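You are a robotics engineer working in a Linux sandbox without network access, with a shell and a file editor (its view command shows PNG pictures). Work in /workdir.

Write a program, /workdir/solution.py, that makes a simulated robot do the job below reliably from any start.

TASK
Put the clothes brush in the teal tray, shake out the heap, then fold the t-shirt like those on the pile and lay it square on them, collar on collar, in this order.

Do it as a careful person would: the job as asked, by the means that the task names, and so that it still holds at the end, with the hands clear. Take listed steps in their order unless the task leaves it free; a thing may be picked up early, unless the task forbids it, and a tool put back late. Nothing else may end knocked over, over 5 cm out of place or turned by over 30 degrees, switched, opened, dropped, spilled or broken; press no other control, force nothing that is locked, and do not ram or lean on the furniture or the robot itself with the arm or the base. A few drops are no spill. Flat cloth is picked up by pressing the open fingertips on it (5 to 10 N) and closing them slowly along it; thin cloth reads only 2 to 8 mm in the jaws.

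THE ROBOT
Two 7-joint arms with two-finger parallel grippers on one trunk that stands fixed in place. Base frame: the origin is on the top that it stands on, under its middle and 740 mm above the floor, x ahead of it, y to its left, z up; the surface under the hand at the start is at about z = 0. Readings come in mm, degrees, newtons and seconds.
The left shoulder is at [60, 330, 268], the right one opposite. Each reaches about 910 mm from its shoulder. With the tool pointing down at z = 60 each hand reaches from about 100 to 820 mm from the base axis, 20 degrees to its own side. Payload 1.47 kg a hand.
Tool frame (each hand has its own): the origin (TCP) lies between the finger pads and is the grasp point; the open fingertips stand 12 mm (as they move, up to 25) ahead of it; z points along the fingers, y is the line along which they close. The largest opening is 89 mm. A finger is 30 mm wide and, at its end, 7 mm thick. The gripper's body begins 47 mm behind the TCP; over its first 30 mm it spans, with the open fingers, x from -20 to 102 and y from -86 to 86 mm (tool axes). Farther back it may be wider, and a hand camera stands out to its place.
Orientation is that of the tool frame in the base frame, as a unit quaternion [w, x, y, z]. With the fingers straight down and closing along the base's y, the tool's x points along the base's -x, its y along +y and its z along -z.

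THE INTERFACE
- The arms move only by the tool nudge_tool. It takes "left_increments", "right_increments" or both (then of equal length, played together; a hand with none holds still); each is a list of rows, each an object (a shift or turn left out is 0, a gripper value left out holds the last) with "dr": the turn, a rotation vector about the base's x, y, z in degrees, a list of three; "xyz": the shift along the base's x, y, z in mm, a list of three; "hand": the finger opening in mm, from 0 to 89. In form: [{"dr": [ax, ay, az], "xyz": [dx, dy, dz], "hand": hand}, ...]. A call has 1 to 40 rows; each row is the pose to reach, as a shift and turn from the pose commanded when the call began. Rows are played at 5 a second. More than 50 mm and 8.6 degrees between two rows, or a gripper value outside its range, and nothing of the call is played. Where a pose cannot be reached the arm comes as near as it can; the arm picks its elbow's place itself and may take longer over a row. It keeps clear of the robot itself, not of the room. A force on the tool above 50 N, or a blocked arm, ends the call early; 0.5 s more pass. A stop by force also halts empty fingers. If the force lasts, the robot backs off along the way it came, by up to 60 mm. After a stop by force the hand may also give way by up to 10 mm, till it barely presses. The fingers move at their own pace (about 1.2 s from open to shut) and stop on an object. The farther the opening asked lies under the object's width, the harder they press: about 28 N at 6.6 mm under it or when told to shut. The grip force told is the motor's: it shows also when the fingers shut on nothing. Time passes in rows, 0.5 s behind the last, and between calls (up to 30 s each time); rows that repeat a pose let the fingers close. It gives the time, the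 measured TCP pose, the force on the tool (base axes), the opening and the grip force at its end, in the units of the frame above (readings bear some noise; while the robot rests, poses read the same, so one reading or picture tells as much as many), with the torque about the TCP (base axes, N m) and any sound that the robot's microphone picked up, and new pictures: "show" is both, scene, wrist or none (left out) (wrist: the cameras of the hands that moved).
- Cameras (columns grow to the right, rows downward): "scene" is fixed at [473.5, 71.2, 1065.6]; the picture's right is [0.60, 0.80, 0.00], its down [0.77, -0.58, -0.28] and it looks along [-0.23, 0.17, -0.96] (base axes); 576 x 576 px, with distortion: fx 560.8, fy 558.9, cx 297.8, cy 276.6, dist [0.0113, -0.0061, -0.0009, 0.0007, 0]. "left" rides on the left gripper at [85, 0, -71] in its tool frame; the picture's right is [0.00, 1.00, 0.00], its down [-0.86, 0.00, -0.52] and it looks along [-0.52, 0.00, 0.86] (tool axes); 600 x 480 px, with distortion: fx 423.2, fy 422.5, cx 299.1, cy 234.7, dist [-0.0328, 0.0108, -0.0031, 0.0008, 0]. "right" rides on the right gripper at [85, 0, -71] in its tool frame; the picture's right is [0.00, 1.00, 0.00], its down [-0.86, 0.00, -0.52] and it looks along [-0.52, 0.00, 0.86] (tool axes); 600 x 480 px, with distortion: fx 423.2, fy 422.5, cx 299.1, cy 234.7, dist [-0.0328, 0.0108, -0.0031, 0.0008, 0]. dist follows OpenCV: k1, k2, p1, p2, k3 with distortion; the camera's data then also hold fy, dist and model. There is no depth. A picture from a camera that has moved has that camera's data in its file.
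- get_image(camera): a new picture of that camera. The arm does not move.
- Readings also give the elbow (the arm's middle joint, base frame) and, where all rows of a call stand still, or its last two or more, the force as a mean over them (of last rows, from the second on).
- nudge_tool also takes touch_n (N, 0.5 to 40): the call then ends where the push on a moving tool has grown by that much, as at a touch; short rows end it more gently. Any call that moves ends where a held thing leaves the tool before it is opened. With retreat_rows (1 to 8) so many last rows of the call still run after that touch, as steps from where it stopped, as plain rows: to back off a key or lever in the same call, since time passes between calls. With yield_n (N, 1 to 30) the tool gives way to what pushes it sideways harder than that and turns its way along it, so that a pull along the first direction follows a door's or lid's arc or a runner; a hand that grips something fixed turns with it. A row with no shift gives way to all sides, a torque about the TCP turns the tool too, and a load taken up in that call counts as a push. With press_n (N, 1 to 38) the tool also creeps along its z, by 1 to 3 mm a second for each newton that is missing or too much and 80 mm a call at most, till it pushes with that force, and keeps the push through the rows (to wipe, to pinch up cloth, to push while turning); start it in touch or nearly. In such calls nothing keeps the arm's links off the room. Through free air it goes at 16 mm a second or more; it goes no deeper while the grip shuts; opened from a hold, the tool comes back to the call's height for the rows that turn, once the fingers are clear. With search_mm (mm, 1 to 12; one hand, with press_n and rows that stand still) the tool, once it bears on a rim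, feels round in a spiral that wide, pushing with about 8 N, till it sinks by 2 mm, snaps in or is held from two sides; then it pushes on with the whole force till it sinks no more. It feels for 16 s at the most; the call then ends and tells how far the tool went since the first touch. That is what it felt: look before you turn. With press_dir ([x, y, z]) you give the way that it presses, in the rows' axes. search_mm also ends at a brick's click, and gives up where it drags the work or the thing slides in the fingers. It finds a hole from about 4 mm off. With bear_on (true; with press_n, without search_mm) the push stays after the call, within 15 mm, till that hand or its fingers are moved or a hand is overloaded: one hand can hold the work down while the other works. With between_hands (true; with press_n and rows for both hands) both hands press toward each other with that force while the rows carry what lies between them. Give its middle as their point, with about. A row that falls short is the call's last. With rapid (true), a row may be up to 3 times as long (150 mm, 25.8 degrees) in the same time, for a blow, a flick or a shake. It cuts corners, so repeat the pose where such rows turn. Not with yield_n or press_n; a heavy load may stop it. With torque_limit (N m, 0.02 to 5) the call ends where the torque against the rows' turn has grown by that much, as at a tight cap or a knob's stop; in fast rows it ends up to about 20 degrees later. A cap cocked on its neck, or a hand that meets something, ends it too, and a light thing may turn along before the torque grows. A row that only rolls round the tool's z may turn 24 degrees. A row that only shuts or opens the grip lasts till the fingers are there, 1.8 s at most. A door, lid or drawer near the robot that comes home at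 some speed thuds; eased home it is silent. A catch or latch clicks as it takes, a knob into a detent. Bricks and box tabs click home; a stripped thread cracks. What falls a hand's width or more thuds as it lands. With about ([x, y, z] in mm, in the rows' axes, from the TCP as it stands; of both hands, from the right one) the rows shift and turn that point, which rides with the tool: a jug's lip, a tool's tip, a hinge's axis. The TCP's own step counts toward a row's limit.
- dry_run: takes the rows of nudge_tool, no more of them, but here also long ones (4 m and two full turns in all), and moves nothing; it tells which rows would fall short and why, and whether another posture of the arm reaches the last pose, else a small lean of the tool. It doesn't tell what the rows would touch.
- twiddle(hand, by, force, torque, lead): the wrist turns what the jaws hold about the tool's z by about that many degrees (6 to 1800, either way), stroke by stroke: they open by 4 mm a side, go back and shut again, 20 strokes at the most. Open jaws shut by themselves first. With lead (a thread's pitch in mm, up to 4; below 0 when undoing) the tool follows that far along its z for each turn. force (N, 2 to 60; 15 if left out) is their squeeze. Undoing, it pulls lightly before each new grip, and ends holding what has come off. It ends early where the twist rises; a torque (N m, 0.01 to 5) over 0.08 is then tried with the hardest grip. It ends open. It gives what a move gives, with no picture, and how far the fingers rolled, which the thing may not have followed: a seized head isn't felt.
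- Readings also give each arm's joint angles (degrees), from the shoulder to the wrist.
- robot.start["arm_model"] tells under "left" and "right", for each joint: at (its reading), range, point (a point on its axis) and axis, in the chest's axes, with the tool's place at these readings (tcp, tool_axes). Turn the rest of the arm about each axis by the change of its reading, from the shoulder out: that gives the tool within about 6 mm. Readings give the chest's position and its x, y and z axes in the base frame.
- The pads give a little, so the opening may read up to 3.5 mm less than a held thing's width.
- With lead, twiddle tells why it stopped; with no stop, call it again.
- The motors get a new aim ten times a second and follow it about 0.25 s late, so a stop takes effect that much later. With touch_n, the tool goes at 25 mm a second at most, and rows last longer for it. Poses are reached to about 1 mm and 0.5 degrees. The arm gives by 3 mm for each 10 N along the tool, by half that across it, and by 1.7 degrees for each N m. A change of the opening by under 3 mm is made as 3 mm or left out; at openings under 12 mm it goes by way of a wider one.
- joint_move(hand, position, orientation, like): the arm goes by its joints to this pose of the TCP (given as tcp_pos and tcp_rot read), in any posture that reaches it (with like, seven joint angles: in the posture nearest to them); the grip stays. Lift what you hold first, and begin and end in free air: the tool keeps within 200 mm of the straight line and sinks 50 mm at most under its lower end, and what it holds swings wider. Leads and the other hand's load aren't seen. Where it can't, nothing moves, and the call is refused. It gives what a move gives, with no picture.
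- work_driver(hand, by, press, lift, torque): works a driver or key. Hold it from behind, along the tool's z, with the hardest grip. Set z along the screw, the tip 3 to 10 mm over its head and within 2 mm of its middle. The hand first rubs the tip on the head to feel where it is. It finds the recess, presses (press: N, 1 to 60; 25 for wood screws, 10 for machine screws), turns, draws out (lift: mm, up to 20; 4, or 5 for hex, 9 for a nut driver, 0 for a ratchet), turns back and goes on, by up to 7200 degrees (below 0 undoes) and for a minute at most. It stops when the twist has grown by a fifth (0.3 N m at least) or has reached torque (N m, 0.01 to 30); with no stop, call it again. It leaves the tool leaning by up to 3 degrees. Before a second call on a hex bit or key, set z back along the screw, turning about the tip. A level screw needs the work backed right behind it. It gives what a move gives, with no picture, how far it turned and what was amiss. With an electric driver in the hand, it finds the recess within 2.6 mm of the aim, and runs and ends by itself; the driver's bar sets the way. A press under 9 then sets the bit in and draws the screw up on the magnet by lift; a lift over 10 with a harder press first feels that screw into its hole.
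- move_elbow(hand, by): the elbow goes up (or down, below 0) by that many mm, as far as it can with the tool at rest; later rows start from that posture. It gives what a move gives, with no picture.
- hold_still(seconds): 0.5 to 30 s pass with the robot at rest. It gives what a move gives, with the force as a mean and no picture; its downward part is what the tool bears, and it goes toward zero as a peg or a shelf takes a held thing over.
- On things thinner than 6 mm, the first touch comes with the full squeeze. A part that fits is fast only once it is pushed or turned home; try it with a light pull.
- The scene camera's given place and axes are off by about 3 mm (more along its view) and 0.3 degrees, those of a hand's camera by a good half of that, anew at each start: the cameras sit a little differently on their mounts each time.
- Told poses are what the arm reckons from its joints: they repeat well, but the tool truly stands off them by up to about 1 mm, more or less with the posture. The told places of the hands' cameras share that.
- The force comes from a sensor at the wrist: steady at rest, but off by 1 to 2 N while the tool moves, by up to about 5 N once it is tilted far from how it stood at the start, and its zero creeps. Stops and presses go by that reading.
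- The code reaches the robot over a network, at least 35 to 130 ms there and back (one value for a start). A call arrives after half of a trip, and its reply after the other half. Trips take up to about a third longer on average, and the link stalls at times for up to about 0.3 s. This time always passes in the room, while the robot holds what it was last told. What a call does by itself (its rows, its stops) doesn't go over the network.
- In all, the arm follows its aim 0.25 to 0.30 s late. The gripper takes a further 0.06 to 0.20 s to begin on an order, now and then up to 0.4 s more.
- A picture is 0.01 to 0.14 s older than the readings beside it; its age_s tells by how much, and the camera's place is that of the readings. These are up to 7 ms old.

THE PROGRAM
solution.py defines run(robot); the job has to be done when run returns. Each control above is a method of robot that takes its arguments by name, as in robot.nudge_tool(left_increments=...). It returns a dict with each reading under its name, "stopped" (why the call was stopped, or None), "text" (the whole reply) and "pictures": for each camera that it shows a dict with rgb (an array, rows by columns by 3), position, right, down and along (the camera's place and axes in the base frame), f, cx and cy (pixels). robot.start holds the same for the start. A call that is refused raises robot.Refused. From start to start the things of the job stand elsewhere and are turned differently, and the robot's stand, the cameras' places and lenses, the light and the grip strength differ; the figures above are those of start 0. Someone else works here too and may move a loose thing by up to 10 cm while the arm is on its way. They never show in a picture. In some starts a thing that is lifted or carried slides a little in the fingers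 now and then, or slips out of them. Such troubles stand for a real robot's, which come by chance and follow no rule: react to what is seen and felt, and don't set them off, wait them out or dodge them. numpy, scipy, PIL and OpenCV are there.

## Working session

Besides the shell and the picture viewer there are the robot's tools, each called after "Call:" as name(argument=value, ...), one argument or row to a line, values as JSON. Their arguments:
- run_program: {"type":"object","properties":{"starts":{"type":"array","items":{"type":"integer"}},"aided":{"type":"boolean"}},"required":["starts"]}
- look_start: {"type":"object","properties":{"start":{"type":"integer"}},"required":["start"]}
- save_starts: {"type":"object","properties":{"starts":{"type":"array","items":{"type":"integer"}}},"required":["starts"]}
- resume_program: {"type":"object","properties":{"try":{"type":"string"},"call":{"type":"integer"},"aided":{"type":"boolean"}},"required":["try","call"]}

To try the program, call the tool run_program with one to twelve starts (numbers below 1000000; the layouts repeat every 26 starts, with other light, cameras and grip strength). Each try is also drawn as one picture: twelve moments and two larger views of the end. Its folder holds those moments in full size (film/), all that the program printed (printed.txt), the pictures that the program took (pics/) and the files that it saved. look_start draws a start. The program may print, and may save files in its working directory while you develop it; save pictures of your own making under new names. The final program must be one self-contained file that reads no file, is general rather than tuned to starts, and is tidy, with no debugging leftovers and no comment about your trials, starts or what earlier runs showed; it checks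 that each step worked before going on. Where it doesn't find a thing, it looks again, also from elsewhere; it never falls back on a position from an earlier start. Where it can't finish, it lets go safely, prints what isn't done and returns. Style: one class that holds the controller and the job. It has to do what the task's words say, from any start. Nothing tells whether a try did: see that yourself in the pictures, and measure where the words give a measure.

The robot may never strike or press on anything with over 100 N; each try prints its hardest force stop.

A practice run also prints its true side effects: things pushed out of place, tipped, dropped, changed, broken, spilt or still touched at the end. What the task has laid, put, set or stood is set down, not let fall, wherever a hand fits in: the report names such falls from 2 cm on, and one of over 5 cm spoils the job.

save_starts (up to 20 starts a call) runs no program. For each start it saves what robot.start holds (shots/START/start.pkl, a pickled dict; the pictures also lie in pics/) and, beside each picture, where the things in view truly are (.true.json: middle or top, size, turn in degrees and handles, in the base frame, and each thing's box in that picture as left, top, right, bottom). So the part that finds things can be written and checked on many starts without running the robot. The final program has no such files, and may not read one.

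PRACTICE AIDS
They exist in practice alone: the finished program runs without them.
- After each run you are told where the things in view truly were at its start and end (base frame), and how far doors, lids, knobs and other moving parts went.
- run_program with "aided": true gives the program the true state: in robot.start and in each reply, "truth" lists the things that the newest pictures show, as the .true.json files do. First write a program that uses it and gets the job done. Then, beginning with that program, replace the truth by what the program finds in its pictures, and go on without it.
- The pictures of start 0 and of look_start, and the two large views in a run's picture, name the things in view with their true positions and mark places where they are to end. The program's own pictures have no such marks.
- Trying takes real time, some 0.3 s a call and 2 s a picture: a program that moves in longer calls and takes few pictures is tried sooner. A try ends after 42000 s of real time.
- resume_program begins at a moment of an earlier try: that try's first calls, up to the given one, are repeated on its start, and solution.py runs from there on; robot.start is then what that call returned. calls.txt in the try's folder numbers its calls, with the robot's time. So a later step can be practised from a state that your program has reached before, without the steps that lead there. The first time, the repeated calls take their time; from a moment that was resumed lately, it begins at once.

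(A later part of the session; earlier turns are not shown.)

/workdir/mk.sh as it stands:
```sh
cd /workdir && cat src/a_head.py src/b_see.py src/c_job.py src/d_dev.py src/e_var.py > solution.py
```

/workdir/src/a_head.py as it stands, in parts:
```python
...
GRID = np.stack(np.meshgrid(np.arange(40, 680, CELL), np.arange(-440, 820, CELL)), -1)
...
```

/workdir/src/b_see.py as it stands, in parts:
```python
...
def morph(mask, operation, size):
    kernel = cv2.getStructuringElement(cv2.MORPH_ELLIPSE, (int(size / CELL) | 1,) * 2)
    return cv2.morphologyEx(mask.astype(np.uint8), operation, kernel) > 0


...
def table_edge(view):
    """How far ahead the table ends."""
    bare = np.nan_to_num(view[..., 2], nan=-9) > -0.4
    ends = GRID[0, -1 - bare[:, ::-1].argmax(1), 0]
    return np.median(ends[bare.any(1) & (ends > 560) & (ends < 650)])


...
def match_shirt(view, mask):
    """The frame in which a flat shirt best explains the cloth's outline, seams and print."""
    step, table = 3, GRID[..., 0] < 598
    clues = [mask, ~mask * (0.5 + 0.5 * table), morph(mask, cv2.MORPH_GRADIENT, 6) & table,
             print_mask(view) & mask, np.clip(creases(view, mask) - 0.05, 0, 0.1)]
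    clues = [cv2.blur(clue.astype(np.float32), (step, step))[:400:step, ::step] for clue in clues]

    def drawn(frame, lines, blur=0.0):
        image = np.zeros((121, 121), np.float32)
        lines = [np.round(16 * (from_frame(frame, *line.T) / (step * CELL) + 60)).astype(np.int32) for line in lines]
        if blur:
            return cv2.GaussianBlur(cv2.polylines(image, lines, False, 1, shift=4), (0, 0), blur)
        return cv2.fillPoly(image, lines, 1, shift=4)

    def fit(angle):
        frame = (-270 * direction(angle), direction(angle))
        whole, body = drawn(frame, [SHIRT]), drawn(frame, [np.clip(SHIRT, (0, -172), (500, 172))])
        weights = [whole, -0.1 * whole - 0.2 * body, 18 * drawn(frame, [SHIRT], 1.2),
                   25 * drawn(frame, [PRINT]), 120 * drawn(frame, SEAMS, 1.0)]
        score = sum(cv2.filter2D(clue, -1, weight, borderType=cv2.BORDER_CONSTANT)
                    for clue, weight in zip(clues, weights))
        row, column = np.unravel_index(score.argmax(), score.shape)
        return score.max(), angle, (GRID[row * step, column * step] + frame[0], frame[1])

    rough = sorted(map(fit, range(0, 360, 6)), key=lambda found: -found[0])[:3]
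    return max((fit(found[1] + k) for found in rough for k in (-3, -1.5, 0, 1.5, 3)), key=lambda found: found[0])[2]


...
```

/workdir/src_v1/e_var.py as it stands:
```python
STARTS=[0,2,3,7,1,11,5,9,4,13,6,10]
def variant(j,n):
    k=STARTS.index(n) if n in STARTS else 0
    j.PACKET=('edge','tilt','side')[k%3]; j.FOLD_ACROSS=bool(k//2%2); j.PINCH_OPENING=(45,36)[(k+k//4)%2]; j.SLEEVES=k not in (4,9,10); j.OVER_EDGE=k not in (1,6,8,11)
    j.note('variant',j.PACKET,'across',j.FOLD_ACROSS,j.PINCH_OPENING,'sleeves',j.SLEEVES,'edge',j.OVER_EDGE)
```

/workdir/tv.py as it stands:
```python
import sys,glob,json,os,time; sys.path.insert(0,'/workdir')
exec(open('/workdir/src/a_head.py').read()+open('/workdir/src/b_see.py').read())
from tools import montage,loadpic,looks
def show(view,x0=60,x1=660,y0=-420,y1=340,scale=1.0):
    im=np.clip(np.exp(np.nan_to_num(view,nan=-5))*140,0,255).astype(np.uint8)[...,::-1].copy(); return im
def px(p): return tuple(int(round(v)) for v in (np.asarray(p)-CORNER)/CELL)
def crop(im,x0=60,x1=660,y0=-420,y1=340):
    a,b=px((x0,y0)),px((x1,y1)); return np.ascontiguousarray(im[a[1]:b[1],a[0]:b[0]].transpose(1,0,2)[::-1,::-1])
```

View /workdir/tmp/m1.png

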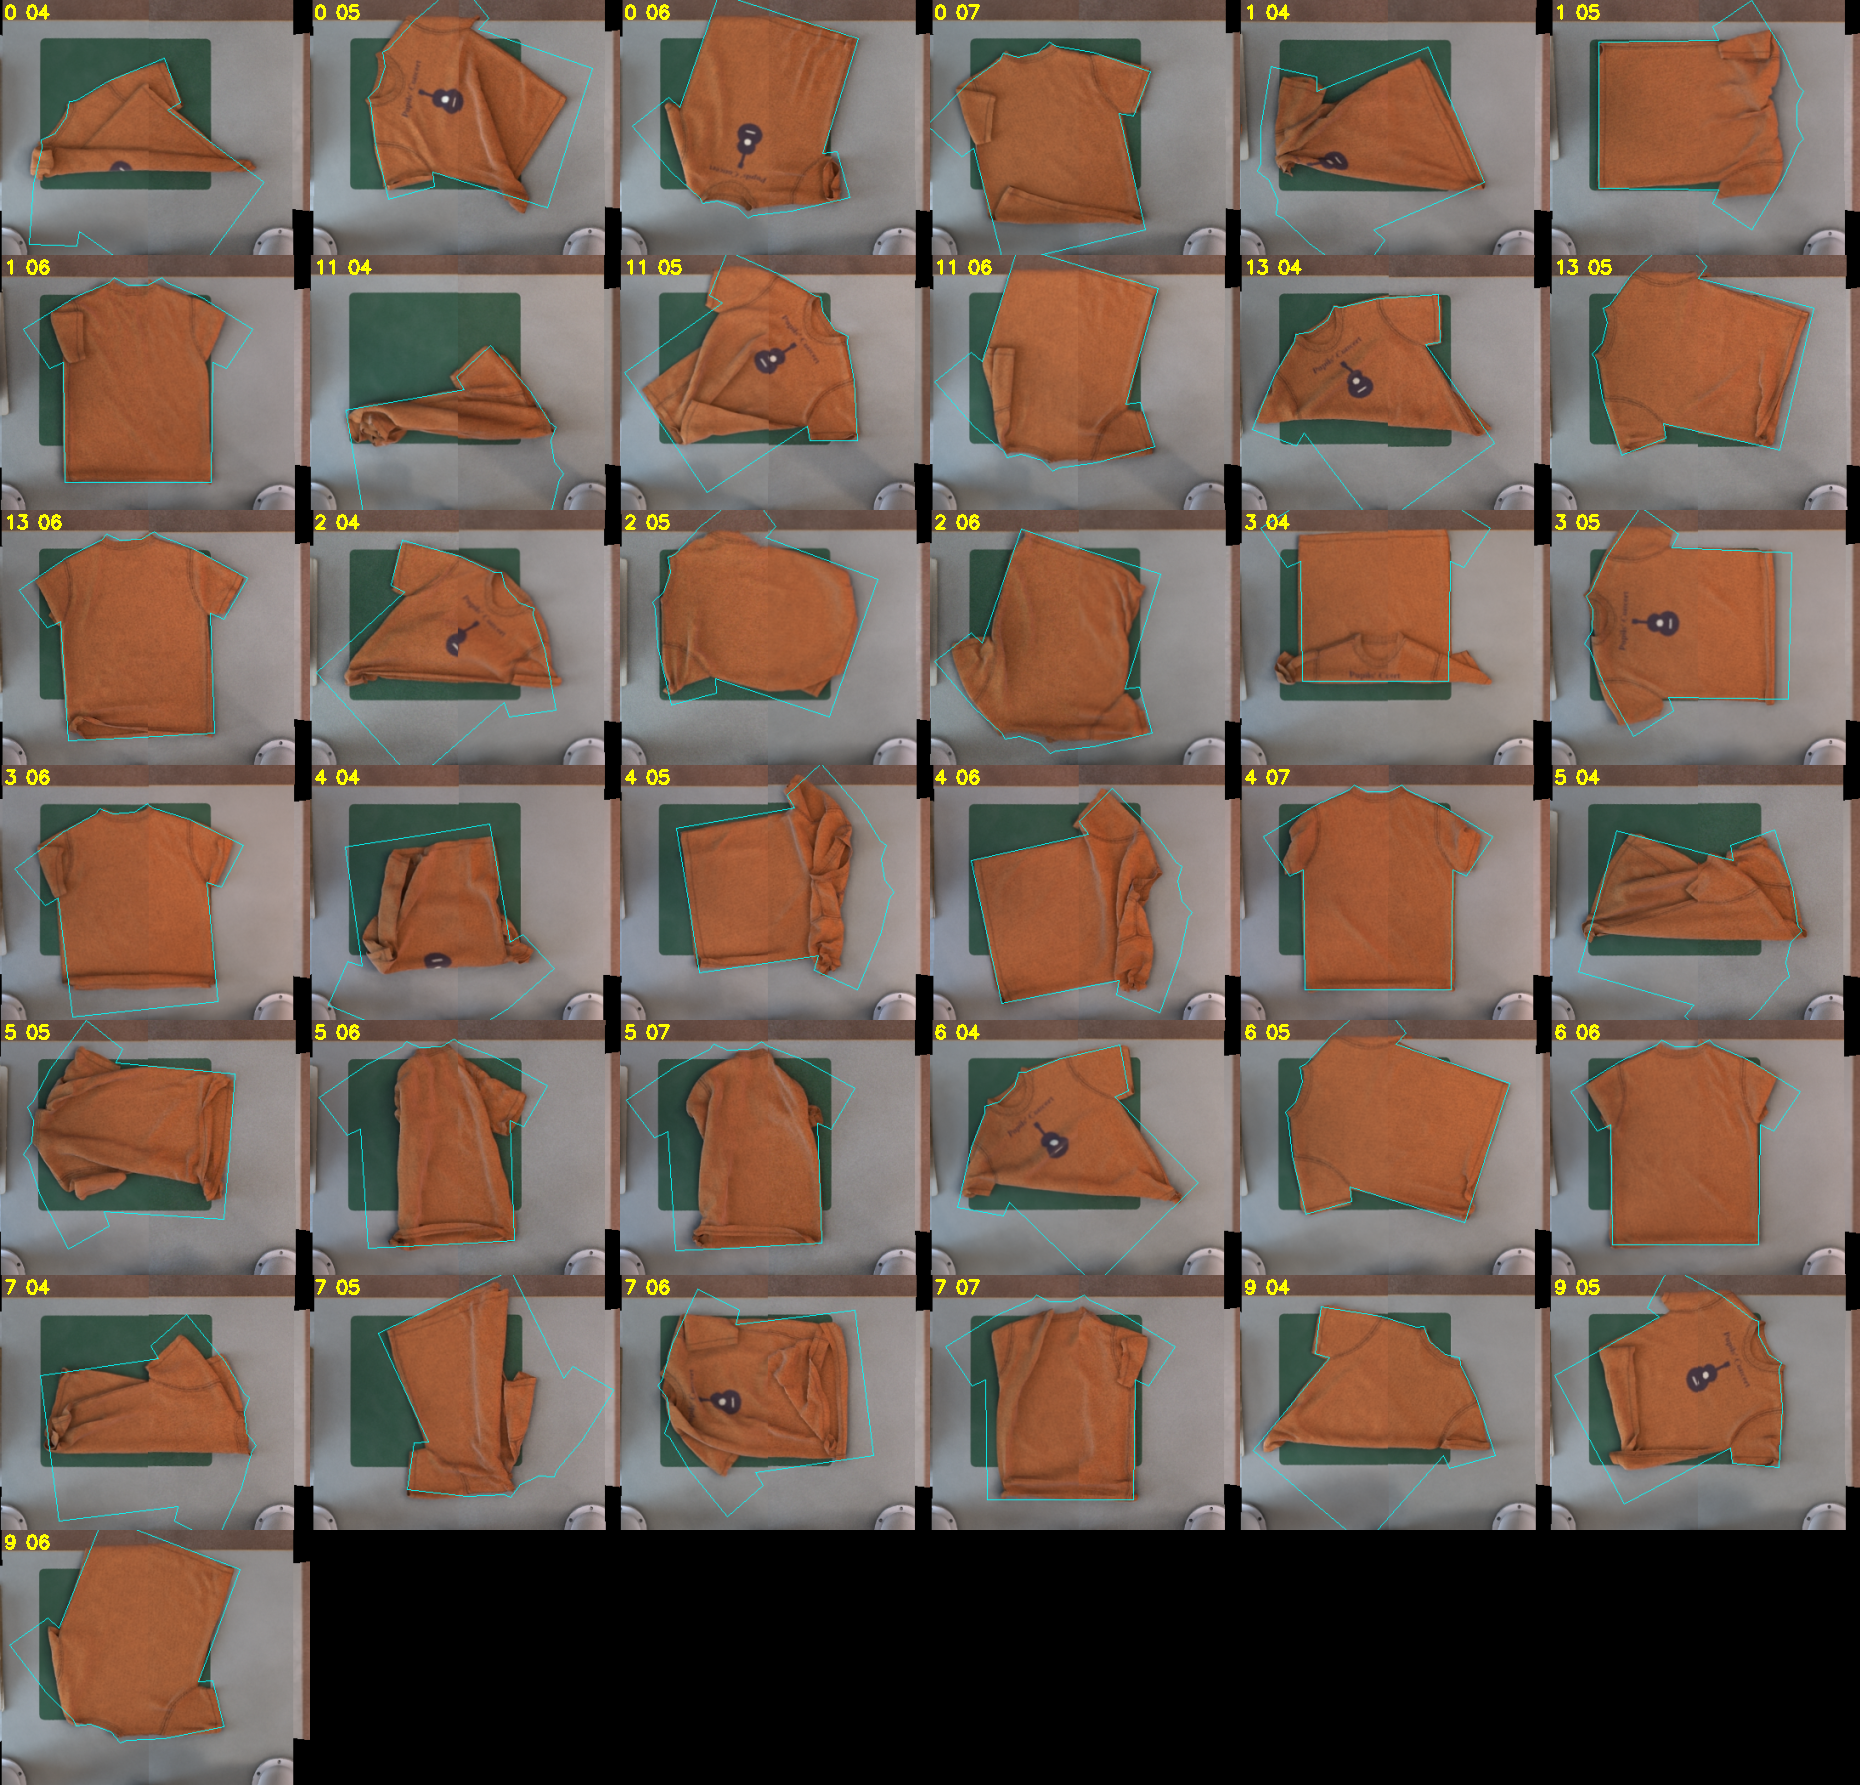

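```bash
cd /workdir && grep -h pressed runs/008_start{1,6,3}/log.txt | cut -c1-120 | tail -32; python3 - <<'E'
s=open('src/b_see.py').read()
s=s.replace("step, table = 3, GRID[..., 0] < 598\n    clues = [mask, ~mask * (0.5 + 0.5 * table), morph(mask, cv2.MORPH_GRADIENT, 6) & table,",
"step = 3\n    clues = [mask, ~mask, morph(mask, cv2.MORPH_GRADIENT, 6) & (GRID[..., 0] < table_edge(view)),")
open('src/b_see.py','w').write(s)
E
python3 tfit.py tmp/m1.png runs/008_start{3,0,11,9} | head -14; cat mock.py | head -120; cat tm.py
```

```text
#16 34/204 pressed | l [369,260,490] o88.8 Fz0.0 r [450,74,9] o37.0 Fz13.6
#19 49/954 pressed | l [344,-63,4] o36.0 Fz7.8 r [391,-319,191] o6.3 Fz-0.4
#22 64/1553 pressed | l [391,279,191] o3.6 Fz-1.2 r [460,37,2] o36.0 Fz4.5
#37 99/2578 pressed | l [503,-92,2] o36.0 Fz4.3 r [230,-231,3] o36.0 Fz7.2
#43 118/3018 pressed | l [543,197,2] o36.0 Fz3.9 r [229,202,2] o36.0 Fz3.7
#49 143/3618 pressed | l [150,165,2] o34.0 Fz9.1 r [507,195,4] o36.0 Fz5.7
#53 161/4067 pressed | l [514,-185,4] o36.0 Fz5.1 r [161,-152,3] o36.3 Fz9.4
#58 181/4653 pressed | l [172,77,2] o36.3 Fz6.6 r [136,-64,1] o36.0 Fz4.9
#63 198/5142 pressed | l [540,101,7] o50.2 Fz3.5 r [544,-48,9] o50.5 Fz5.5
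#16 34/221 pressed | l [369,260,490] o88.8 Fz0.1 r [477,64,11] o47.6 Fz15.9
#19 49/1069 pressed | l [412,-112,1] o45.2 Fz2.8 r [390,-319,191] o7.2 Fz-0.5
#22 68/1902 pressed | l [391,279,191] o4.0 Fz-0.3 r [482,-104,1] o44.9 Fz2.5
#33 97/2725 pressed | l [582,-125,2] o45.2 Fz3.0 r [243,-246,2] o46.0 Fz8.9
#40 124/3493 pressed | l [210,-202,1] o45.6 Fz3.8 r [498,-286,1] o45.6 Fz2.5
#47 152/4272 pressed | l [146,173,2] o46.0 Fz6.6 r [499,226,5] o46.0 Fz7.0
#51 164/4572 pressed | l [519,-192,3] o45.6 Fz5.0 r [173,-147,2] o45.6 Fz3.9
#55 175/4861 pressed | l [123,81,4] o45.6 Fz3.4 r [133,-62,4] o45.6 Fz3.1
#63 194/5415 pressed | l [621,91,-3] o50.8 Fz4.6 r [623,-59,-3] o50.4 Fz4.3
#16 35/199 pressed | l [370,260,491] o88.8 Fz-0.1 r [475,60,14] o47.6 Fz22.3
#19 50/1104 pressed | l [398,-104,1] o45.2 Fz4.5 r [391,-319,190] o6.8 Fz-0.3
#22 67/1888 pressed | l [391,279,190] o3.2 Fz0.1 r [346,-91,1] o44.8 Fz4.1
#34 96/2762 pressed | l [584,174,1] o45.6 Fz8.6 r [583,-146,2] o45.2 Fz2.9
#40 119/3385 pressed | l [550,-181,3] o44.8 Fz4.5 r [218,-185,1] o45.2 Fz4.4
#46 142/3987 pressed | l [462,225,3] o45.2 Fz7.1 r [476,-206,3] o44.8 Fz5.5
#51 158/4371 pressed | l [478,220,3] o44.8 Fz6.2 r [473,-218,2] o45.6 Fz6.3
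#56 172/4784 pressed | l [256,170,3] o46.0 Fz6.7 r [507,194,3] o45.2 Fz5.1
#60 184/5105 pressed | l [498,-217,2] o45.2 Fz3.6 r [216,-158,3] o46.4 Fz9.0
#64 196/5464 pressed | l [221,94,5] o45.2 Fz6.1 r [223,-75,4] o45.2 Fz2.6
#70 212/5960 pressed | l [552,87,5] o50.0 Fz5.0 r [543,-99,4] o50.0 Fz4.6
3 04   hem   3  12  sho  96  96  side   3   7 cuff  14  48 crease 0.018 0.000 E 608.0 0.7s
3 05   hem  37  45  sho  10   6  side   6   4 cuff  32  47 crease 0.005 0.002 E 608.0 0.6s
3 06   hem  65  50  sho   5   3  side  28   6 cuff  64  25 crease 0.015 0.004 E 608.0 0.6s
0 04   hem 301 146  sho  37   5  side 282  10 cuff 158  12 crease 0.021 0.001 E 610.0 0.6s
0 05   hem  74  87  sho   2  15  side  17  78 cuff  27  84 crease 0.019 0.001 E 610.0 0.6s
0 06   hem   3  49  sho  20  43  side   3  13 cuff  25  91 crease 0.006 0.002 E 608.0 0.6s
0 07   hem  97  53  sho   9   8  side  60   5 cuff  90   6 crease 0.020 0.006 E 610.0 0.6s
11 04  hem  74 256  sho   7 206  side   7 258 cuff   7 316 crease 0.021 0.037 E 612.0 0.7s
11 05  hem  56 127  sho   3   5  side  57 116 cuff  35   6 crease 0.034 0.010 E 612.0 0.6s
11 06  hem   5  51  sho  12  63  side   5  15 cuff  11 123 crease 0.006 0.000 E 610.0 0.6s
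9 04   hem 117 227  sho   4   3  side   9 198 cuff   5  25 crease 0.000 0.010 E 610.0 0.6s
9 05   hem 114  78  sho  20   6  side  76  64 cuff  62  12 crease 0.020 0.004 E 608.0 0.6s
9 06   hem  13  62  sho  12  42  side  11  29 cuff   8  97 crease 0.000 0.000 E 610.0 0.6s
"""kinematic robot + crude single-sheet cloth + drawn pictures (development only)"""
import numpy as np, cv2, json, pickle
from scipy.spatial import Delaunay
from scipy.spatial.transform import Rotation as Rot
from fake import Fake
from tools import project
HALF=[(0,-18),(35,-12),(60,0),(165,-50),(280,-124),(225,-222),(172,-205),(172,-465)]
POLY=np.array(HALF+[(-x,y) for x,y in HALF[::-1][:-1]],np.float32)
def inside(P,m=0): return np.array([cv2.pointPolygonTest(POLY,(float(a),float(b)),True)>m for a,b in P])
b=[]
for p,q in zip(POLY,np.roll(POLY,-1,0)):
    n=max(1,round(np.linalg.norm(q-p)/22)); b+=[p+(q-p)*i/n for i in range(n)]
g=np.array([(x+(11 if j%2 else 0),y) for j,y in enumerate(np.arange(-465+19,0,19.)) for x in np.arange(-286,290,22.)])
UV=np.vstack([b,g[inside(g,10)]]); D=Delaunay(UV); TRI=D.simplices[inside(UV[D.simplices].mean(1),1)]
ED=np.unique(np.sort(np.vstack([TRI[:,[0,1]],TRI[:,[1,2]],TRI[:,[0,2]]]),1),axis=0); L0=np.linalg.norm(UV[ED[:,0]]-UV[ED[:,1]],axis=1)
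groups=[];left=list(range(len(ED)))
while left:
    used=set();grp=[];rest=[]
    for e in left:
        if ED[e,0] in used or ED[e,1] in used: rest.append(e)
        else: grp.append(e); used|=set(ED[e])
    groups.append((ED[grp,0],ED[grp,1],L0[grp])); left=rest
dd=np.linalg.norm(UV[:,None]-UV[None],axis=2); BI,BJ=np.where(np.triu((dd>34)&(dd<48))); BL=dd[BI,BJ]
from scipy.sparse.csgraph import shortest_path
vis=np.where(dd<70,dd,0); GEO=shortest_path(vis)
F=np.stack(np.meshgrid(np.arange(-280,280,1.3),np.arange(-465,0,1.3)),-1).reshape(-1,2); F=F[inside(F)]; si=D.find_simplex(F); F=F[si>=0]; si=si[si>=0]
BC=np.einsum('nij,nj->ni',D.transform[si,:2],F-D.transform[si,2]); BC=np.c_[BC,1-BC.sum(1)]; FV=D.simplices[si]
COL=np.tile([150.,85,48],(len(F),1)); COL[abs(F[:,1]+449)<2]*=0.85
PR=(np.hypot(F[:,0],F[:,1]+215)<35)|((abs(F[:,0])<6)&(F[:,1]>-200)&(F[:,1]<-120)); COL[abs(np.hypot(F[:,0],F[:,1]-5)-65)<3]*=0.7
e1=UV[FV[:,1]]-UV[FV[:,0]]; e2=UV[FV[:,2]]-UV[FV[:,0]]; SG=np.sign(e1[:,0]*e2[:,1]-e1[:,1]*e2[:,0])
def box(c,yaw,w,l,z):
    R=Rot.from_euler('z',yaw,degrees=True).as_matrix(); return np.array([[a*w/2,b*l/2,0] for a,b in ((1,1),(1,-1),(-1,-1),(-1,1))])@R.T+[c[0],c[1],z]
class Mock(Fake):
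    def __init__(s,n,seed=0,flat=None):
        super().__init__(n); s.T={t['name']:dict(t) for t in s.start['truth'] if 'centre' in t}; del s.start['truth']; rng=s.rng=np.random.default_rng(seed)
        s.T.setdefault('teal tray',dict(centre=[420,640,10],yaw=80)); s.T.setdefault('clothes brush',dict(centre=[480,260,10],yaw=80)); s.T.setdefault('folded orange t-shirt',dict(centre=[400,450,10],yaw=92))
        P=np.c_[UV+[0,232],np.zeros(len(UV))]
        if flat is None:
            P=Rot.random(random_state=seed).apply(P); P[:,2]-=P[:,2].min()-5; P[:,:2]*=0.45; P+=[430,10,0]
        else: P=np.c_[P[:,1]+362,P[:,0],P[:,2]]; s.T['clothes brush']=dict(s.T['teal tray'])
        s.P=P; s.V=np.zeros_like(P); s.air=np.zeros(len(P)); s.held={}; s.og={h:89. for h in s.arm}; s.brush=False; s.clock=0; s.sleep=0; s.film=[]
        for i in range(12): s.step(.2)
    def tip(s,h): p,R=s.now[h]; return p+24.5*R[:,2]
    def floor(s,P):
        t=s.T['folded orange t-shirt']; on=(abs(P[:,0]-t['centre'][0])<135)&(abs(P[:,1]-t['centre'][1])<115)&(P[:,2]>30)
        return np.where(on,50,np.where((P[:,0]<602)&(P[:,2]>-15),0,-700))
    def step(s,dt):
        s.clock+=dt
        for h in s.arm:
            t=s.tip(h); was=s.og[h]; s.og[h]+=np.clip(s.o[h]-s.og[h],-74*dt,74*dt); b=s.T['clothes brush']
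            if h=='left' and s.og[h]<34 and np.linalg.norm(t[:2]-b['centre'][:2])<15 and t[2]<30: s.brush=True
            if h=='left' and s.og[h]>36: s.brush=False
            if h=='left' and s.brush: b['centre']=[t[0],t[1],t[2]]; y=s.now[h][1][:,1]; b['yaw']=np.degrees(np.arctan2(y[1],y[0]))
            if s.og[h]<1 and was>=1:
                i=np.flatnonzero((np.linalg.norm(s.P[:,:2]-t[:2],axis=1)<19)&(abs(s.P[:,2]-t[2])<25))
                if len(i): s.held[h]=[i,t.copy(),(s.P[i]-t)*[1,1,0]]
            if s.og[h]>10: s.held.pop(h,None)
        if not s.held and s.sleep>6: return
        s.sleep=0 if s.held else s.sleep+1; n=int(dt/.008); P=s.P; w=np.ones(len(P))
        for h,(i,_,_) in s.held.items(): w[i]=0
        for k in range(n):
            O=P.copy(); s.V[:,2]-=9810*.008; P+=s.V*.008*.95; fl=s.floor(O)
            for h,(i,t0,off) in s.held.items():
                P[i]=t0+(s.tip(h)-t0)*(k+1)/n+off; off*=0.97
                d=P-P[i[0]]; r=np.linalg.norm(d,axis=1); lim=GEO[i].max(0)*1.03+12; far=(r>lim)&(w>0); P[far]-=d[far]*(1-lim[far]/r[far])[:,None]
            d=P[BJ]-P[BI]; l=np.linalg.norm(d,axis=1)+1e-6; c=d*(0.006*np.minimum(l-BL,0)/l)[:,None]
            for a in range(3): P[:,a]+=w*(np.bincount(BI,c[:,a],len(P))-np.bincount(BJ,c[:,a],len(P)))
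            for it in range(2):
                for a,b,l0 in groups:
                    d=P[b]-P[a]; l=np.sqrt((d*d).sum(1))+1e-6; c=d*((l-l0)/l/np.maximum(w[a]+w[b],1e-6))[:,None]; P[a]+=c*w[a,None]; P[b]-=c*w[b,None]
                pen=np.maximum(fl-P[:,2],0)*w; P[:,2]+=pen; m=P[:,:2]-O[:,:2]; P[:,:2]-=m*np.minimum(1,0.9*pen/(np.linalg.norm(m,axis=1)+1e-9))[:,None]
                out=(P[:,2]<-15)&(P[:,0]<603); P[out,0]=603
            s.V=(P-O)/.008; up=P[:,2]>np.maximum(fl,0)+9; s.air[up]=s.clock+k*.008
        for h in s.held: s.held[h][1]=s.tip(h)
    def picture(s,c):
        pic=dict(s.start['pictures'][c])
        if c!='scene':
            p,R=s.now[c]; pic.update(position=(p+R@[85,0,-71]).tolist(),right=R[:,1].tolist(),down=(R@[-.8566,0,-.516]).tolist(),along=(R@[-.516,0,.8566]).tolist())
        H,W=pic['rgb'].shape[:2]; u,v=np.meshgrid(np.arange(W),np.arange(H)); ray=np.array(pic['along'])+((u-pic['cx'])/pic['f'])[...,None]*pic['right']+((v-pic['cy'])/pic['fy'])[...,None]*pic['down']; pic['dist']=[0]*5
        o=np.array(pic['position'])
        def hit(z): return o[:2]+ray[...,:2]*((z-o[2])/np.minimum(ray[...,2:],-1e-3))
        G=hit(0); im=np.where((G[...,0]<602)[...,None],[96.,100,95],[70.,52,44]); im[(abs(G[...,0]-390)<180)&(abs(G[...,1]-35)<200)]=(35,60,45)
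        for n,w,l,z,col in (('teal tray',75,160,18,(25,70,76)),('folded orange t-shirt',215,244,45,(140,85,48)),('clothes brush',34,110,28,(125,105,75))):
            t=s.T[n]; d=hit(z+(s.tip('left')[2]-13 if n[0]=='c' and s.brush else 0))-t['centre'][:2]; a=np.radians(t['yaw']); im[(abs(d@[np.cos(a),np.sin(a)])<w/2)&(abs(d@[-np.sin(a),np.cos(a)])<l/2)]=col
        X=(s.P[FV]*BC[...,None]).sum(1); N=np.cross(s.P[FV[:,1]]-s.P[FV[:,0]],s.P[FV[:,2]]-s.P[FV[:,0]])*SG[:,None]; front=((o-X)*N).sum(1)>0
        col=np.where((PR&front)[:,None],[58.,42,50],COL)*(0.75+0.25*abs(N[:,2:])/(np.linalg.norm(N,axis=1)[:,None]+1e-9))*np.where(front,1,.93)[:,None]
        order=np.argsort(np.maximum(X[:,2]-9,0)+(s.air[FV]*BC).sum(1)*1e-2); order=order[(X[order,2]>-15)|(X[order,0]>604)]; X[:,2]+=3; uv=project(pic,X[order]); ok=(uv[:,0]>1)&(uv[:,0]<W-2)&(uv[:,1]>1)&(uv[:,1]<H-2); uv=uv[ok].astype(int); col=col[order][ok]
        off=np.array([(0,0),(0,1),(1,0),(1,1)]); U=(uv[:,None]+off).reshape(-1,2); im[U[:,1],U[:,0]]=np.repeat(col,4,0)
        pic['rgb']=im.astype(np.uint8); return pic
    def reply(s,cams=()):
        r=super().reply(cams); pull=0
        if len(s.held)==2:
            d=s.tip('left')-s.tip('right'); pull=max(0,np.linalg.norm(d)-GEO[np.ix_(s.held['left'][0],s.held['right'][0])].min()+5)*0.1*d/np.linalg.norm(d)
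        for h in s.arm:
            t=s.tip(h); n=(np.linalg.norm(s.P[:,:2]-t[:2],axis=1)<30).sum(); th=min(12,1+n*.45)
            r[h+'_force']=(np.array([0,0,3.3*max(0,th-t[2]-1)*(t[2]<15 and t[1]<230)])+pull*(-1 if h=='left' else 1)).tolist(); r[h+'_opening']=4. if h in s.held else 34. if h=='left' and s.brush else s.og[h]
        return r
import sys,os,runpy,glob,pickle; sys.path.insert(0,'/workdir')
from mock import Mock
import numpy as np
n=int(sys.argv[1]); d=f'/workdir/tmp/mock_start{n}'; os.makedirs(d,exist_ok=True); os.chdir(d); os.system('rm -f v*.pkl text.txt')
f=Mock(n,int(sys.argv[2]),flat=(1 if len(sys.argv)>3 else None))
runpy.run_path('/workdir/solution.py')['run'](f); print('robot time',f.t)
```

```bash
cd /workdir && cat mk.sh && cat src/a_head.py && cat src/b_see.py
```

```text
cd /workdir && cat src/a_head.py src/b_see.py src/c_job.py src/d_dev.py src/e_var.py > solution.py
"""Put the brush in its tray, shake out the t-shirt, fold it and lay it on the pile.

Lengths are in mm and angles in degrees, in the base frame. All seeing is done in top views: the
hand cameras' pictures, projected on a level plane and scaled so that the bare table reads white.
"""
import itertools

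import cv2
import numpy as np
from scipy.ndimage import map_coordinates
from scipy.spatial.transform import Rotation

HANDS = ("left", "right")
OTHER = {"left": "right", "right": "left"}
SIDE = {"left": 1, "right": -1}
SHOULDER = {"left": np.array([60.0, 330.0, 268.0]), "right": np.array([60.0, -330.0, 268.0])}

TIP = 24.5                          # the fingertips stand this far ahead of the TCP

CELL = 2.0                          # size of a top view's pixel
CORNER = np.array([40.0, -440.0])   # place of a top view's first pixel
GRID = np.stack(np.meshgrid(np.arange(40, 680, CELL), np.arange(-440, 820, CELL)), -1)

# The flat shirt, as (up from the hem, to the left of its middle line).
HEM_CORNER, ARMPIT, CUFF, SHOULDER_END = np.array([(0, 172), (282, 176), (360, 270), (435, 149.0)])
MIRROR = np.array([1, -1])
HALF = np.array([(0, 0), HEM_CORNER, ARMPIT, (268, 208), CUFF, SHOULDER_END, (470, 68), (482, 56), (465, 25)])
SHIRT = np.vstack([HALF, HALF[::-1] * MIRROR])
PRINT = np.array([(272, -20), (272, 20), (300, 29), (340, 20), (382, 0), (340, -20), (300, -29)])
SEAMS = [np.array(seam) * (1, side) for side in (1, -1) for seam in (
    [(18, 0), (18, 165)], [ARMPIT, (320, 150), (370, 143), SHOULDER_END], [(465, 72), (450, 45), (446, 0)])]
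SHIRT_LENGTH, SHIRT_AREA = 482.0, 172000.0


# ---------------------------------------------------------------- geometry

def unit(v):
    return np.asarray(v, float) / max(np.linalg.norm(v), 1e-9)


def left_of(v):
    """The vector turned by a quarter turn, anticlockwise."""
    return np.array([-v[1], v[0]])


def heading(v):
    return np.degrees(np.arctan2(v[1], v[0]))


def direction(angle):
    return np.array([np.cos(np.radians(angle)), np.sin(np.radians(angle))])


def wrap(angle, period=360):
    return (angle + period / 2) % period - period / 2


def tilt(lean):
    """The turn that swings a downward tool toward the level vector lean, by its length."""
    return Rotation.from_rotvec([lean[1], -lean[0], 0], degrees=True)


def attitude(yaw, lean):
    return tilt(lean) * Rotation.from_euler("yz", [180, yaw], degrees=True)


def bearing(hand, point):
    return heading(np.asarray(point[:2]) - SHOULDER[hand][:2])


def lean_to_reach(hand, point):
    """The least lean with which the hand gets to a point far from or close to its shoulder."""
    offset = np.asarray(point, float) - SHOULDER[hand]
    radius = np.hypot(*offset[:2])
    if radius < 220:
        return unit(offset[:2]) * (radius - 220) / 4.7
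    angles = np.radians(np.arange(0, 91))
    along = radius * np.sin(angles) - offset[2] * np.cos(angles) - 247 - TIP
    across = np.abs(radius * np.cos(angles) + offset[2] * np.sin(angles)) - 76
    wrist = np.hypot(along, across)
    return unit(offset[:2]) * (np.argmax(wrist < 615) if wrist.min() < 615 else wrist.argmin())


def choose_yaws(points, closings, turn=0.0, ends=None):
    """Yaws for closing along these lines that suit the wrists and keep the cameras apart.

    The hands go on to the points ends, turning by turn on the way.
    """
    ends = ends or points

    def cost(yaws):
        twists = [abs(yaws[h] + t - bearing(h, p[h]) + 180) for h in points
                  for p, t in ((points, 0), (ends, turn))]
        total = sum(twist + 20 * max(0, twist - 165) for twist in twists)
        if len(points) == 2:
            left, right = ([points[h] - k * direction(yaws[h]) for k in (0, 85)] for h in HANDS)
            gap = min(np.linalg.norm(a - b) for a in left for b in right)
            total += 100 * max(0, 125 - gap)
        return total

    options = [wrap(heading(closings[h]) - 90, 180) + np.arange(-540, 181, 180) for h in points]
    return min((dict(zip(points, yaws)) for yaws in itertools.product(*options)), key=cost)


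def each(hands=HANDS, step=70, hold=0, **goal):
    """A leg with the same goal for these hands; a value may also be given per hand, as a dict."""
    leg = {h: {k: v[h] if isinstance(v, dict) else v for k, v in goal.items()} for h in hands}
    return {**leg, "step": step, "hold": hold}


def pair(middle, angle, span):
    """Places of two hands, span apart about middle; angle points from the right to the left."""
    return {h: np.asarray(middle) + SIDE[h] * span / 2 * direction(angle) for h in HANDS}


def airing_place(angle):
    """Where two hands hold the shirt up: toward the nearer hand's side, to keep the arms apart."""
    return np.array([400, -20 - 80 * np.cos(np.radians(angle))])


# ---------------------------------------------------------------- seeing

def project(picture, points):
    """Columns and rows at which the picture shows these points."""
    rays = points - np.asarray(picture["position"], float)
    depth = np.maximum(rays @ np.asarray(picture["along"]), 1e-3)
    x = np.clip(rays @ np.asarray(picture["right"]) / depth, -2, 2)
    y = np.clip(rays @ np.asarray(picture["down"]) / depth, -2, 2)
    k1, k2, p1, p2, k3 = picture.get("dist", [0] * 5)
    r2 = x * x + y * y
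    gain = 1 + r2 * (k1 + r2 * (k2 + r2 * k3))
    u = picture["f"] * (x * gain + 2 * p1 * x * y + p2 * (r2 + 2 * x * x)) + picture["cx"]
    v = picture.get("fy", picture["f"]) * (y * gain + p1 * (r2 + 2 * y * y) + 2 * p2 * x * y)
    return np.where(r2 < 2, u, -1), v + picture["cy"]


def top_view(pictures, height):
    """Log colours of the plane at this height, relative to the table; NaN where it is unseen."""
    points = np.dstack([GRID, np.full(GRID.shape[:2], height)])
    view = np.full(points.shape, np.nan, np.float32)
    nearest = np.full(GRID.shape[:2], np.inf)
    for picture in pictures:
        rows, columns = picture["rgb"].shape[:2]
        u, v = project(picture, points)
        seen = (u > 1) & (u < columns - 2) & (v > 1) & (v < rows - 2)
        seen &= (v < 0.6 * rows) | (abs(u - columns / 2) < columns / 6)   # above or between fingers
        colours = np.log(4 + cv2.remap(np.asarray(picture["rgb"], np.float32), u.astype(np.float32),
                                       v.astype(np.float32), cv2.INTER_LINEAR))
        red, yellow = hues(colours)
        table = seen & (GRID[..., 0] < 590) & (abs(red + 0.05) < 0.14) & (abs(yellow - 0.08) < 0.18)
        colours -= np.median(colours[table], 0) if table.sum() > 200 else (4.55, 4.6, 4.53)
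        distance = np.linalg.norm(GRID - picture["position"][:2], axis=-1)
        better = seen & (distance < nearest)
        view[better], nearest[better] = colours[better], distance[better]
    return view


def hues(view):
    """How much redder than green, and how much greener than blue, each pixel is."""
    smooth = cv2.GaussianBlur(view, (3, 3), 0)
    return smooth[..., 0] - smooth[..., 1], smooth[..., 1] - smooth[..., 2]


def morph(mask, operation, size):
    kernel = cv2.getStructuringElement(cv2.MORPH_ELLIPSE, (int(size / CELL) | 1,) * 2)
    return cv2.morphologyEx(mask.astype(np.uint8), operation, kernel) > 0


def blobs(mask):
    """The mask's connected parts with their holes filled, the largest first."""
    contours = cv2.findContours(mask.astype(np.uint8), cv2.RETR_EXTERNAL, cv2.CHAIN_APPROX_NONE)[0]
    return [cv2.drawContours(np.zeros(mask.shape, np.uint8), [c], 0, 1, -1) > 0
            for c in sorted(contours, key=cv2.contourArea, reverse=True)[:6]]


def print_mask(view):
    red, yellow = hues(view)
    purple = (red > 0.1) & (yellow < 0.05) & (view[..., 1] < -0.3) & (GRID[..., 0] < 595)
    return morph(purple, cv2.MORPH_OPEN, 6)


def cloth_mask(view):
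    red, yellow = hues(view)
    orange = morph((red > 0.3) & (red + yellow > 0.68), cv2.MORPH_OPEN, 6)
    printed = morph(print_mask(view), cv2.MORPH_DILATE, 10) & morph(orange, cv2.MORPH_CLOSE, 90)
    return morph(orange | printed, cv2.MORPH_CLOSE, 6)


def brush_mask(view):
    red, yellow = hues(view)
    wood = (red > 0.08) & (red < 0.38) & (yellow > 0.16) & (yellow < 0.55)
    return morph(wood & (GRID[..., 0] < 640), cv2.MORPH_OPEN, 14)


def tray_mask(view):
    red, yellow = hues(view)
    return morph((red < -0.35) & (yellow < 0.04), cv2.MORPH_OPEN, 6)


def sample(image, points):
    """The image's values at these places of the plane."""
    cells = (np.asarray(points) - CORNER) / CELL
    return map_coordinates(image.astype(np.float32), [cells[..., 1], cells[..., 0]], order=1)


def rectangle(mask):
    """The smallest rectangle round a mask: middle, long axis, length and width."""
    box = cv2.boxPoints(cv2.minAreaRect(GRID[mask].astype(np.float32))).astype(float)
    short, long = sorted((box[1] - box[0], box[2] - box[1]), key=np.linalg.norm)
    return {"middle": box.mean(0), "axis": unit(long), "length": np.linalg.norm(long) + CELL,
            "width": np.linalg.norm(short) + CELL}


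def find_rectangle(mask, lengths, widths):
    """The largest well filled part of the mask with a length and a width in these ranges."""
    for blob in blobs(mask):
        box = rectangle(blob)
        if (lengths[0] < box["length"] < lengths[1] and widths[0] < box["width"] < widths[1]
                and blob.sum() * CELL ** 2 > 0.7 * box["length"] * box["width"]):
            return box
    return None


def outline(mask):
    """The mask's edge, anticlockwise, as points 3 mm apart."""
    contours = cv2.findContours(mask.astype(np.uint8), cv2.RETR_EXTERNAL, cv2.CHAIN_APPROX_NONE)[0]
    contour = max(contours, key=len)
    points = CORNER + CELL * contour[::1 if cv2.contourArea(contour, True) > 0 else -1, 0]
    points = np.mean([np.roll(points, k, 0) for k in (-1, 0, 1)], 0)
    points = np.vstack([points, points[:1]])
    way = np.r_[0, np.cumsum(np.linalg.norm(np.diff(points, axis=0), axis=1))]
    return np.stack([np.interp(np.arange(0, way[-1], 3), way, points[:, k]) for k in (0, 1)], 1)


def corners(edge, reach=10):
    """Indices of the outline's outward corners, and by how much it turns at each point."""
    before, after = edge - np.roll(edge, reach, 0), np.roll(edge, -reach, 0) - edge
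    turn = np.degrees(np.arctan2(before[:, 0] * after[:, 1] - before[:, 1] * after[:, 0],
                                 (before * after).sum(1)))
    peak = np.max([np.roll(turn, k) for k in range(-reach, reach + 1)], 0)
    return np.flatnonzero((turn > 35) & (turn >= peak)), turn


def grip_point(mask, point, radius=32):
    """A place on the table just inside the cloth at this point of its edge."""
    cloth = GRID[mask & (GRID[..., 0] < 598)]
    nearest = cloth[np.linalg.norm(cloth - point, axis=1).argmin()]
    return cloth[np.linalg.norm(cloth - nearest, axis=1) < radius].mean(0)


def in_frame(frame, points):
    """Points as (up the shirt from its hem, to the left of its middle line)."""
    origin, up = frame
    return (np.asarray(points) - origin) @ np.array([up, left_of(up)]).T


def from_frame(frame, along, across):
    origin, up = frame
    return origin + np.multiply.outer(along, up) + np.multiply.outer(across, left_of(up))


def profile(cloth, axis, stations, half=6):
    """The cloth's lowest and highest other coordinate at these stations of one axis."""
    slices = [cloth[abs(cloth[:, axis] - station) < half, 1 - axis] for station in stations]
    return np.array([(s.min(), s.max()) if len(s) else (np.nan, np.nan) for s in slices])


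def table_edge(view):
    """How far ahead the table ends."""
    bare = np.nan_to_num(view[..., 2], nan=-9) > -0.4
    ends = GRID[0, -1 - bare[:, ::-1].argmax(1), 0]
    return np.median(ends[bare.any(1) & (ends > 560) & (ends < 650)])


def creases(view, mask):
    """The strength of dark lines, seams and folds, on the cloth."""
    shade = cv2.GaussianBlur(np.nan_to_num(view[..., :2].mean(-1)), (0, 0), 0.8)
    valleys = cv2.morphologyEx(shade, cv2.MORPH_BLACKHAT, np.ones((7, 7), np.uint8))
    return valleys * morph(mask & ~morph(print_mask(view), cv2.MORPH_DILATE, 12), cv2.MORPH_ERODE, 12)


def match_shirt(view, mask):
    """The frame in which a flat shirt best explains the cloth's outline, seams and print."""
    step = 3
    clues = [mask, ~mask, morph(mask, cv2.MORPH_GRADIENT, 6) & (GRID[..., 0] < table_edge(view)),
             print_mask(view) & mask, np.clip(creases(view, mask) - 0.05, 0, 0.1)]
    clues = [cv2.blur(clue.astype(np.float32), (step, step))[:400:step, ::step] for clue in clues]

    def drawn(frame, lines, blur=0.0):
        image = np.zeros((121, 121), np.float32)
        lines = [np.round(16 * (from_frame(frame, *line.T) / (step * CELL) + 60)).astype(np.int32) for line in lines]
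        if blur:
            return cv2.GaussianBlur(cv2.polylines(image, lines, False, 1, shift=4), (0, 0), blur)
        return cv2.fillPoly(image, lines, 1, shift=4)

    def fit(angle):
        frame = (-270 * direction(angle), direction(angle))
        whole, body = drawn(frame, [SHIRT]), drawn(frame, [np.clip(SHIRT, (0, -172), (500, 172))])
        weights = [whole, -0.1 * whole - 0.2 * body, 18 * drawn(frame, [SHIRT], 1.2),
                   25 * drawn(frame, [PRINT]), 120 * drawn(frame, SEAMS, 1.0)]
        score = sum(cv2.filter2D(clue, -1, weight, borderType=cv2.BORDER_CONSTANT)
                    for clue, weight in zip(clues, weights))
        row, column = np.unravel_index(score.argmax(), score.shape)
        return score.max(), angle, (GRID[row * step, column * step] + frame[0], frame[1])

    rough = sorted(map(fit, range(0, 360, 6)), key=lambda found: -found[0])[:3]
    return max((fit(found[1] + k) for found in rough for k in (-3, -1.5, 0, 1.5, 3)), key=lambda found: found[0])[2]


def misfit(mask, frame, line):
    """How far the cloth's outline lies from this line of the flat shirt's, nearly everywhere."""
    points = from_frame(frame, *np.vstack([np.linspace(a, b, int(np.linalg.norm(b - a) / 8) + 2)
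                                           for a, b in zip(line, line[1:])]).T)
    edge = outline(mask)
    gaps = np.linalg.norm(points[:, None] - edge, axis=-1).min(1)
    return np.percentile(gaps, 90)
```

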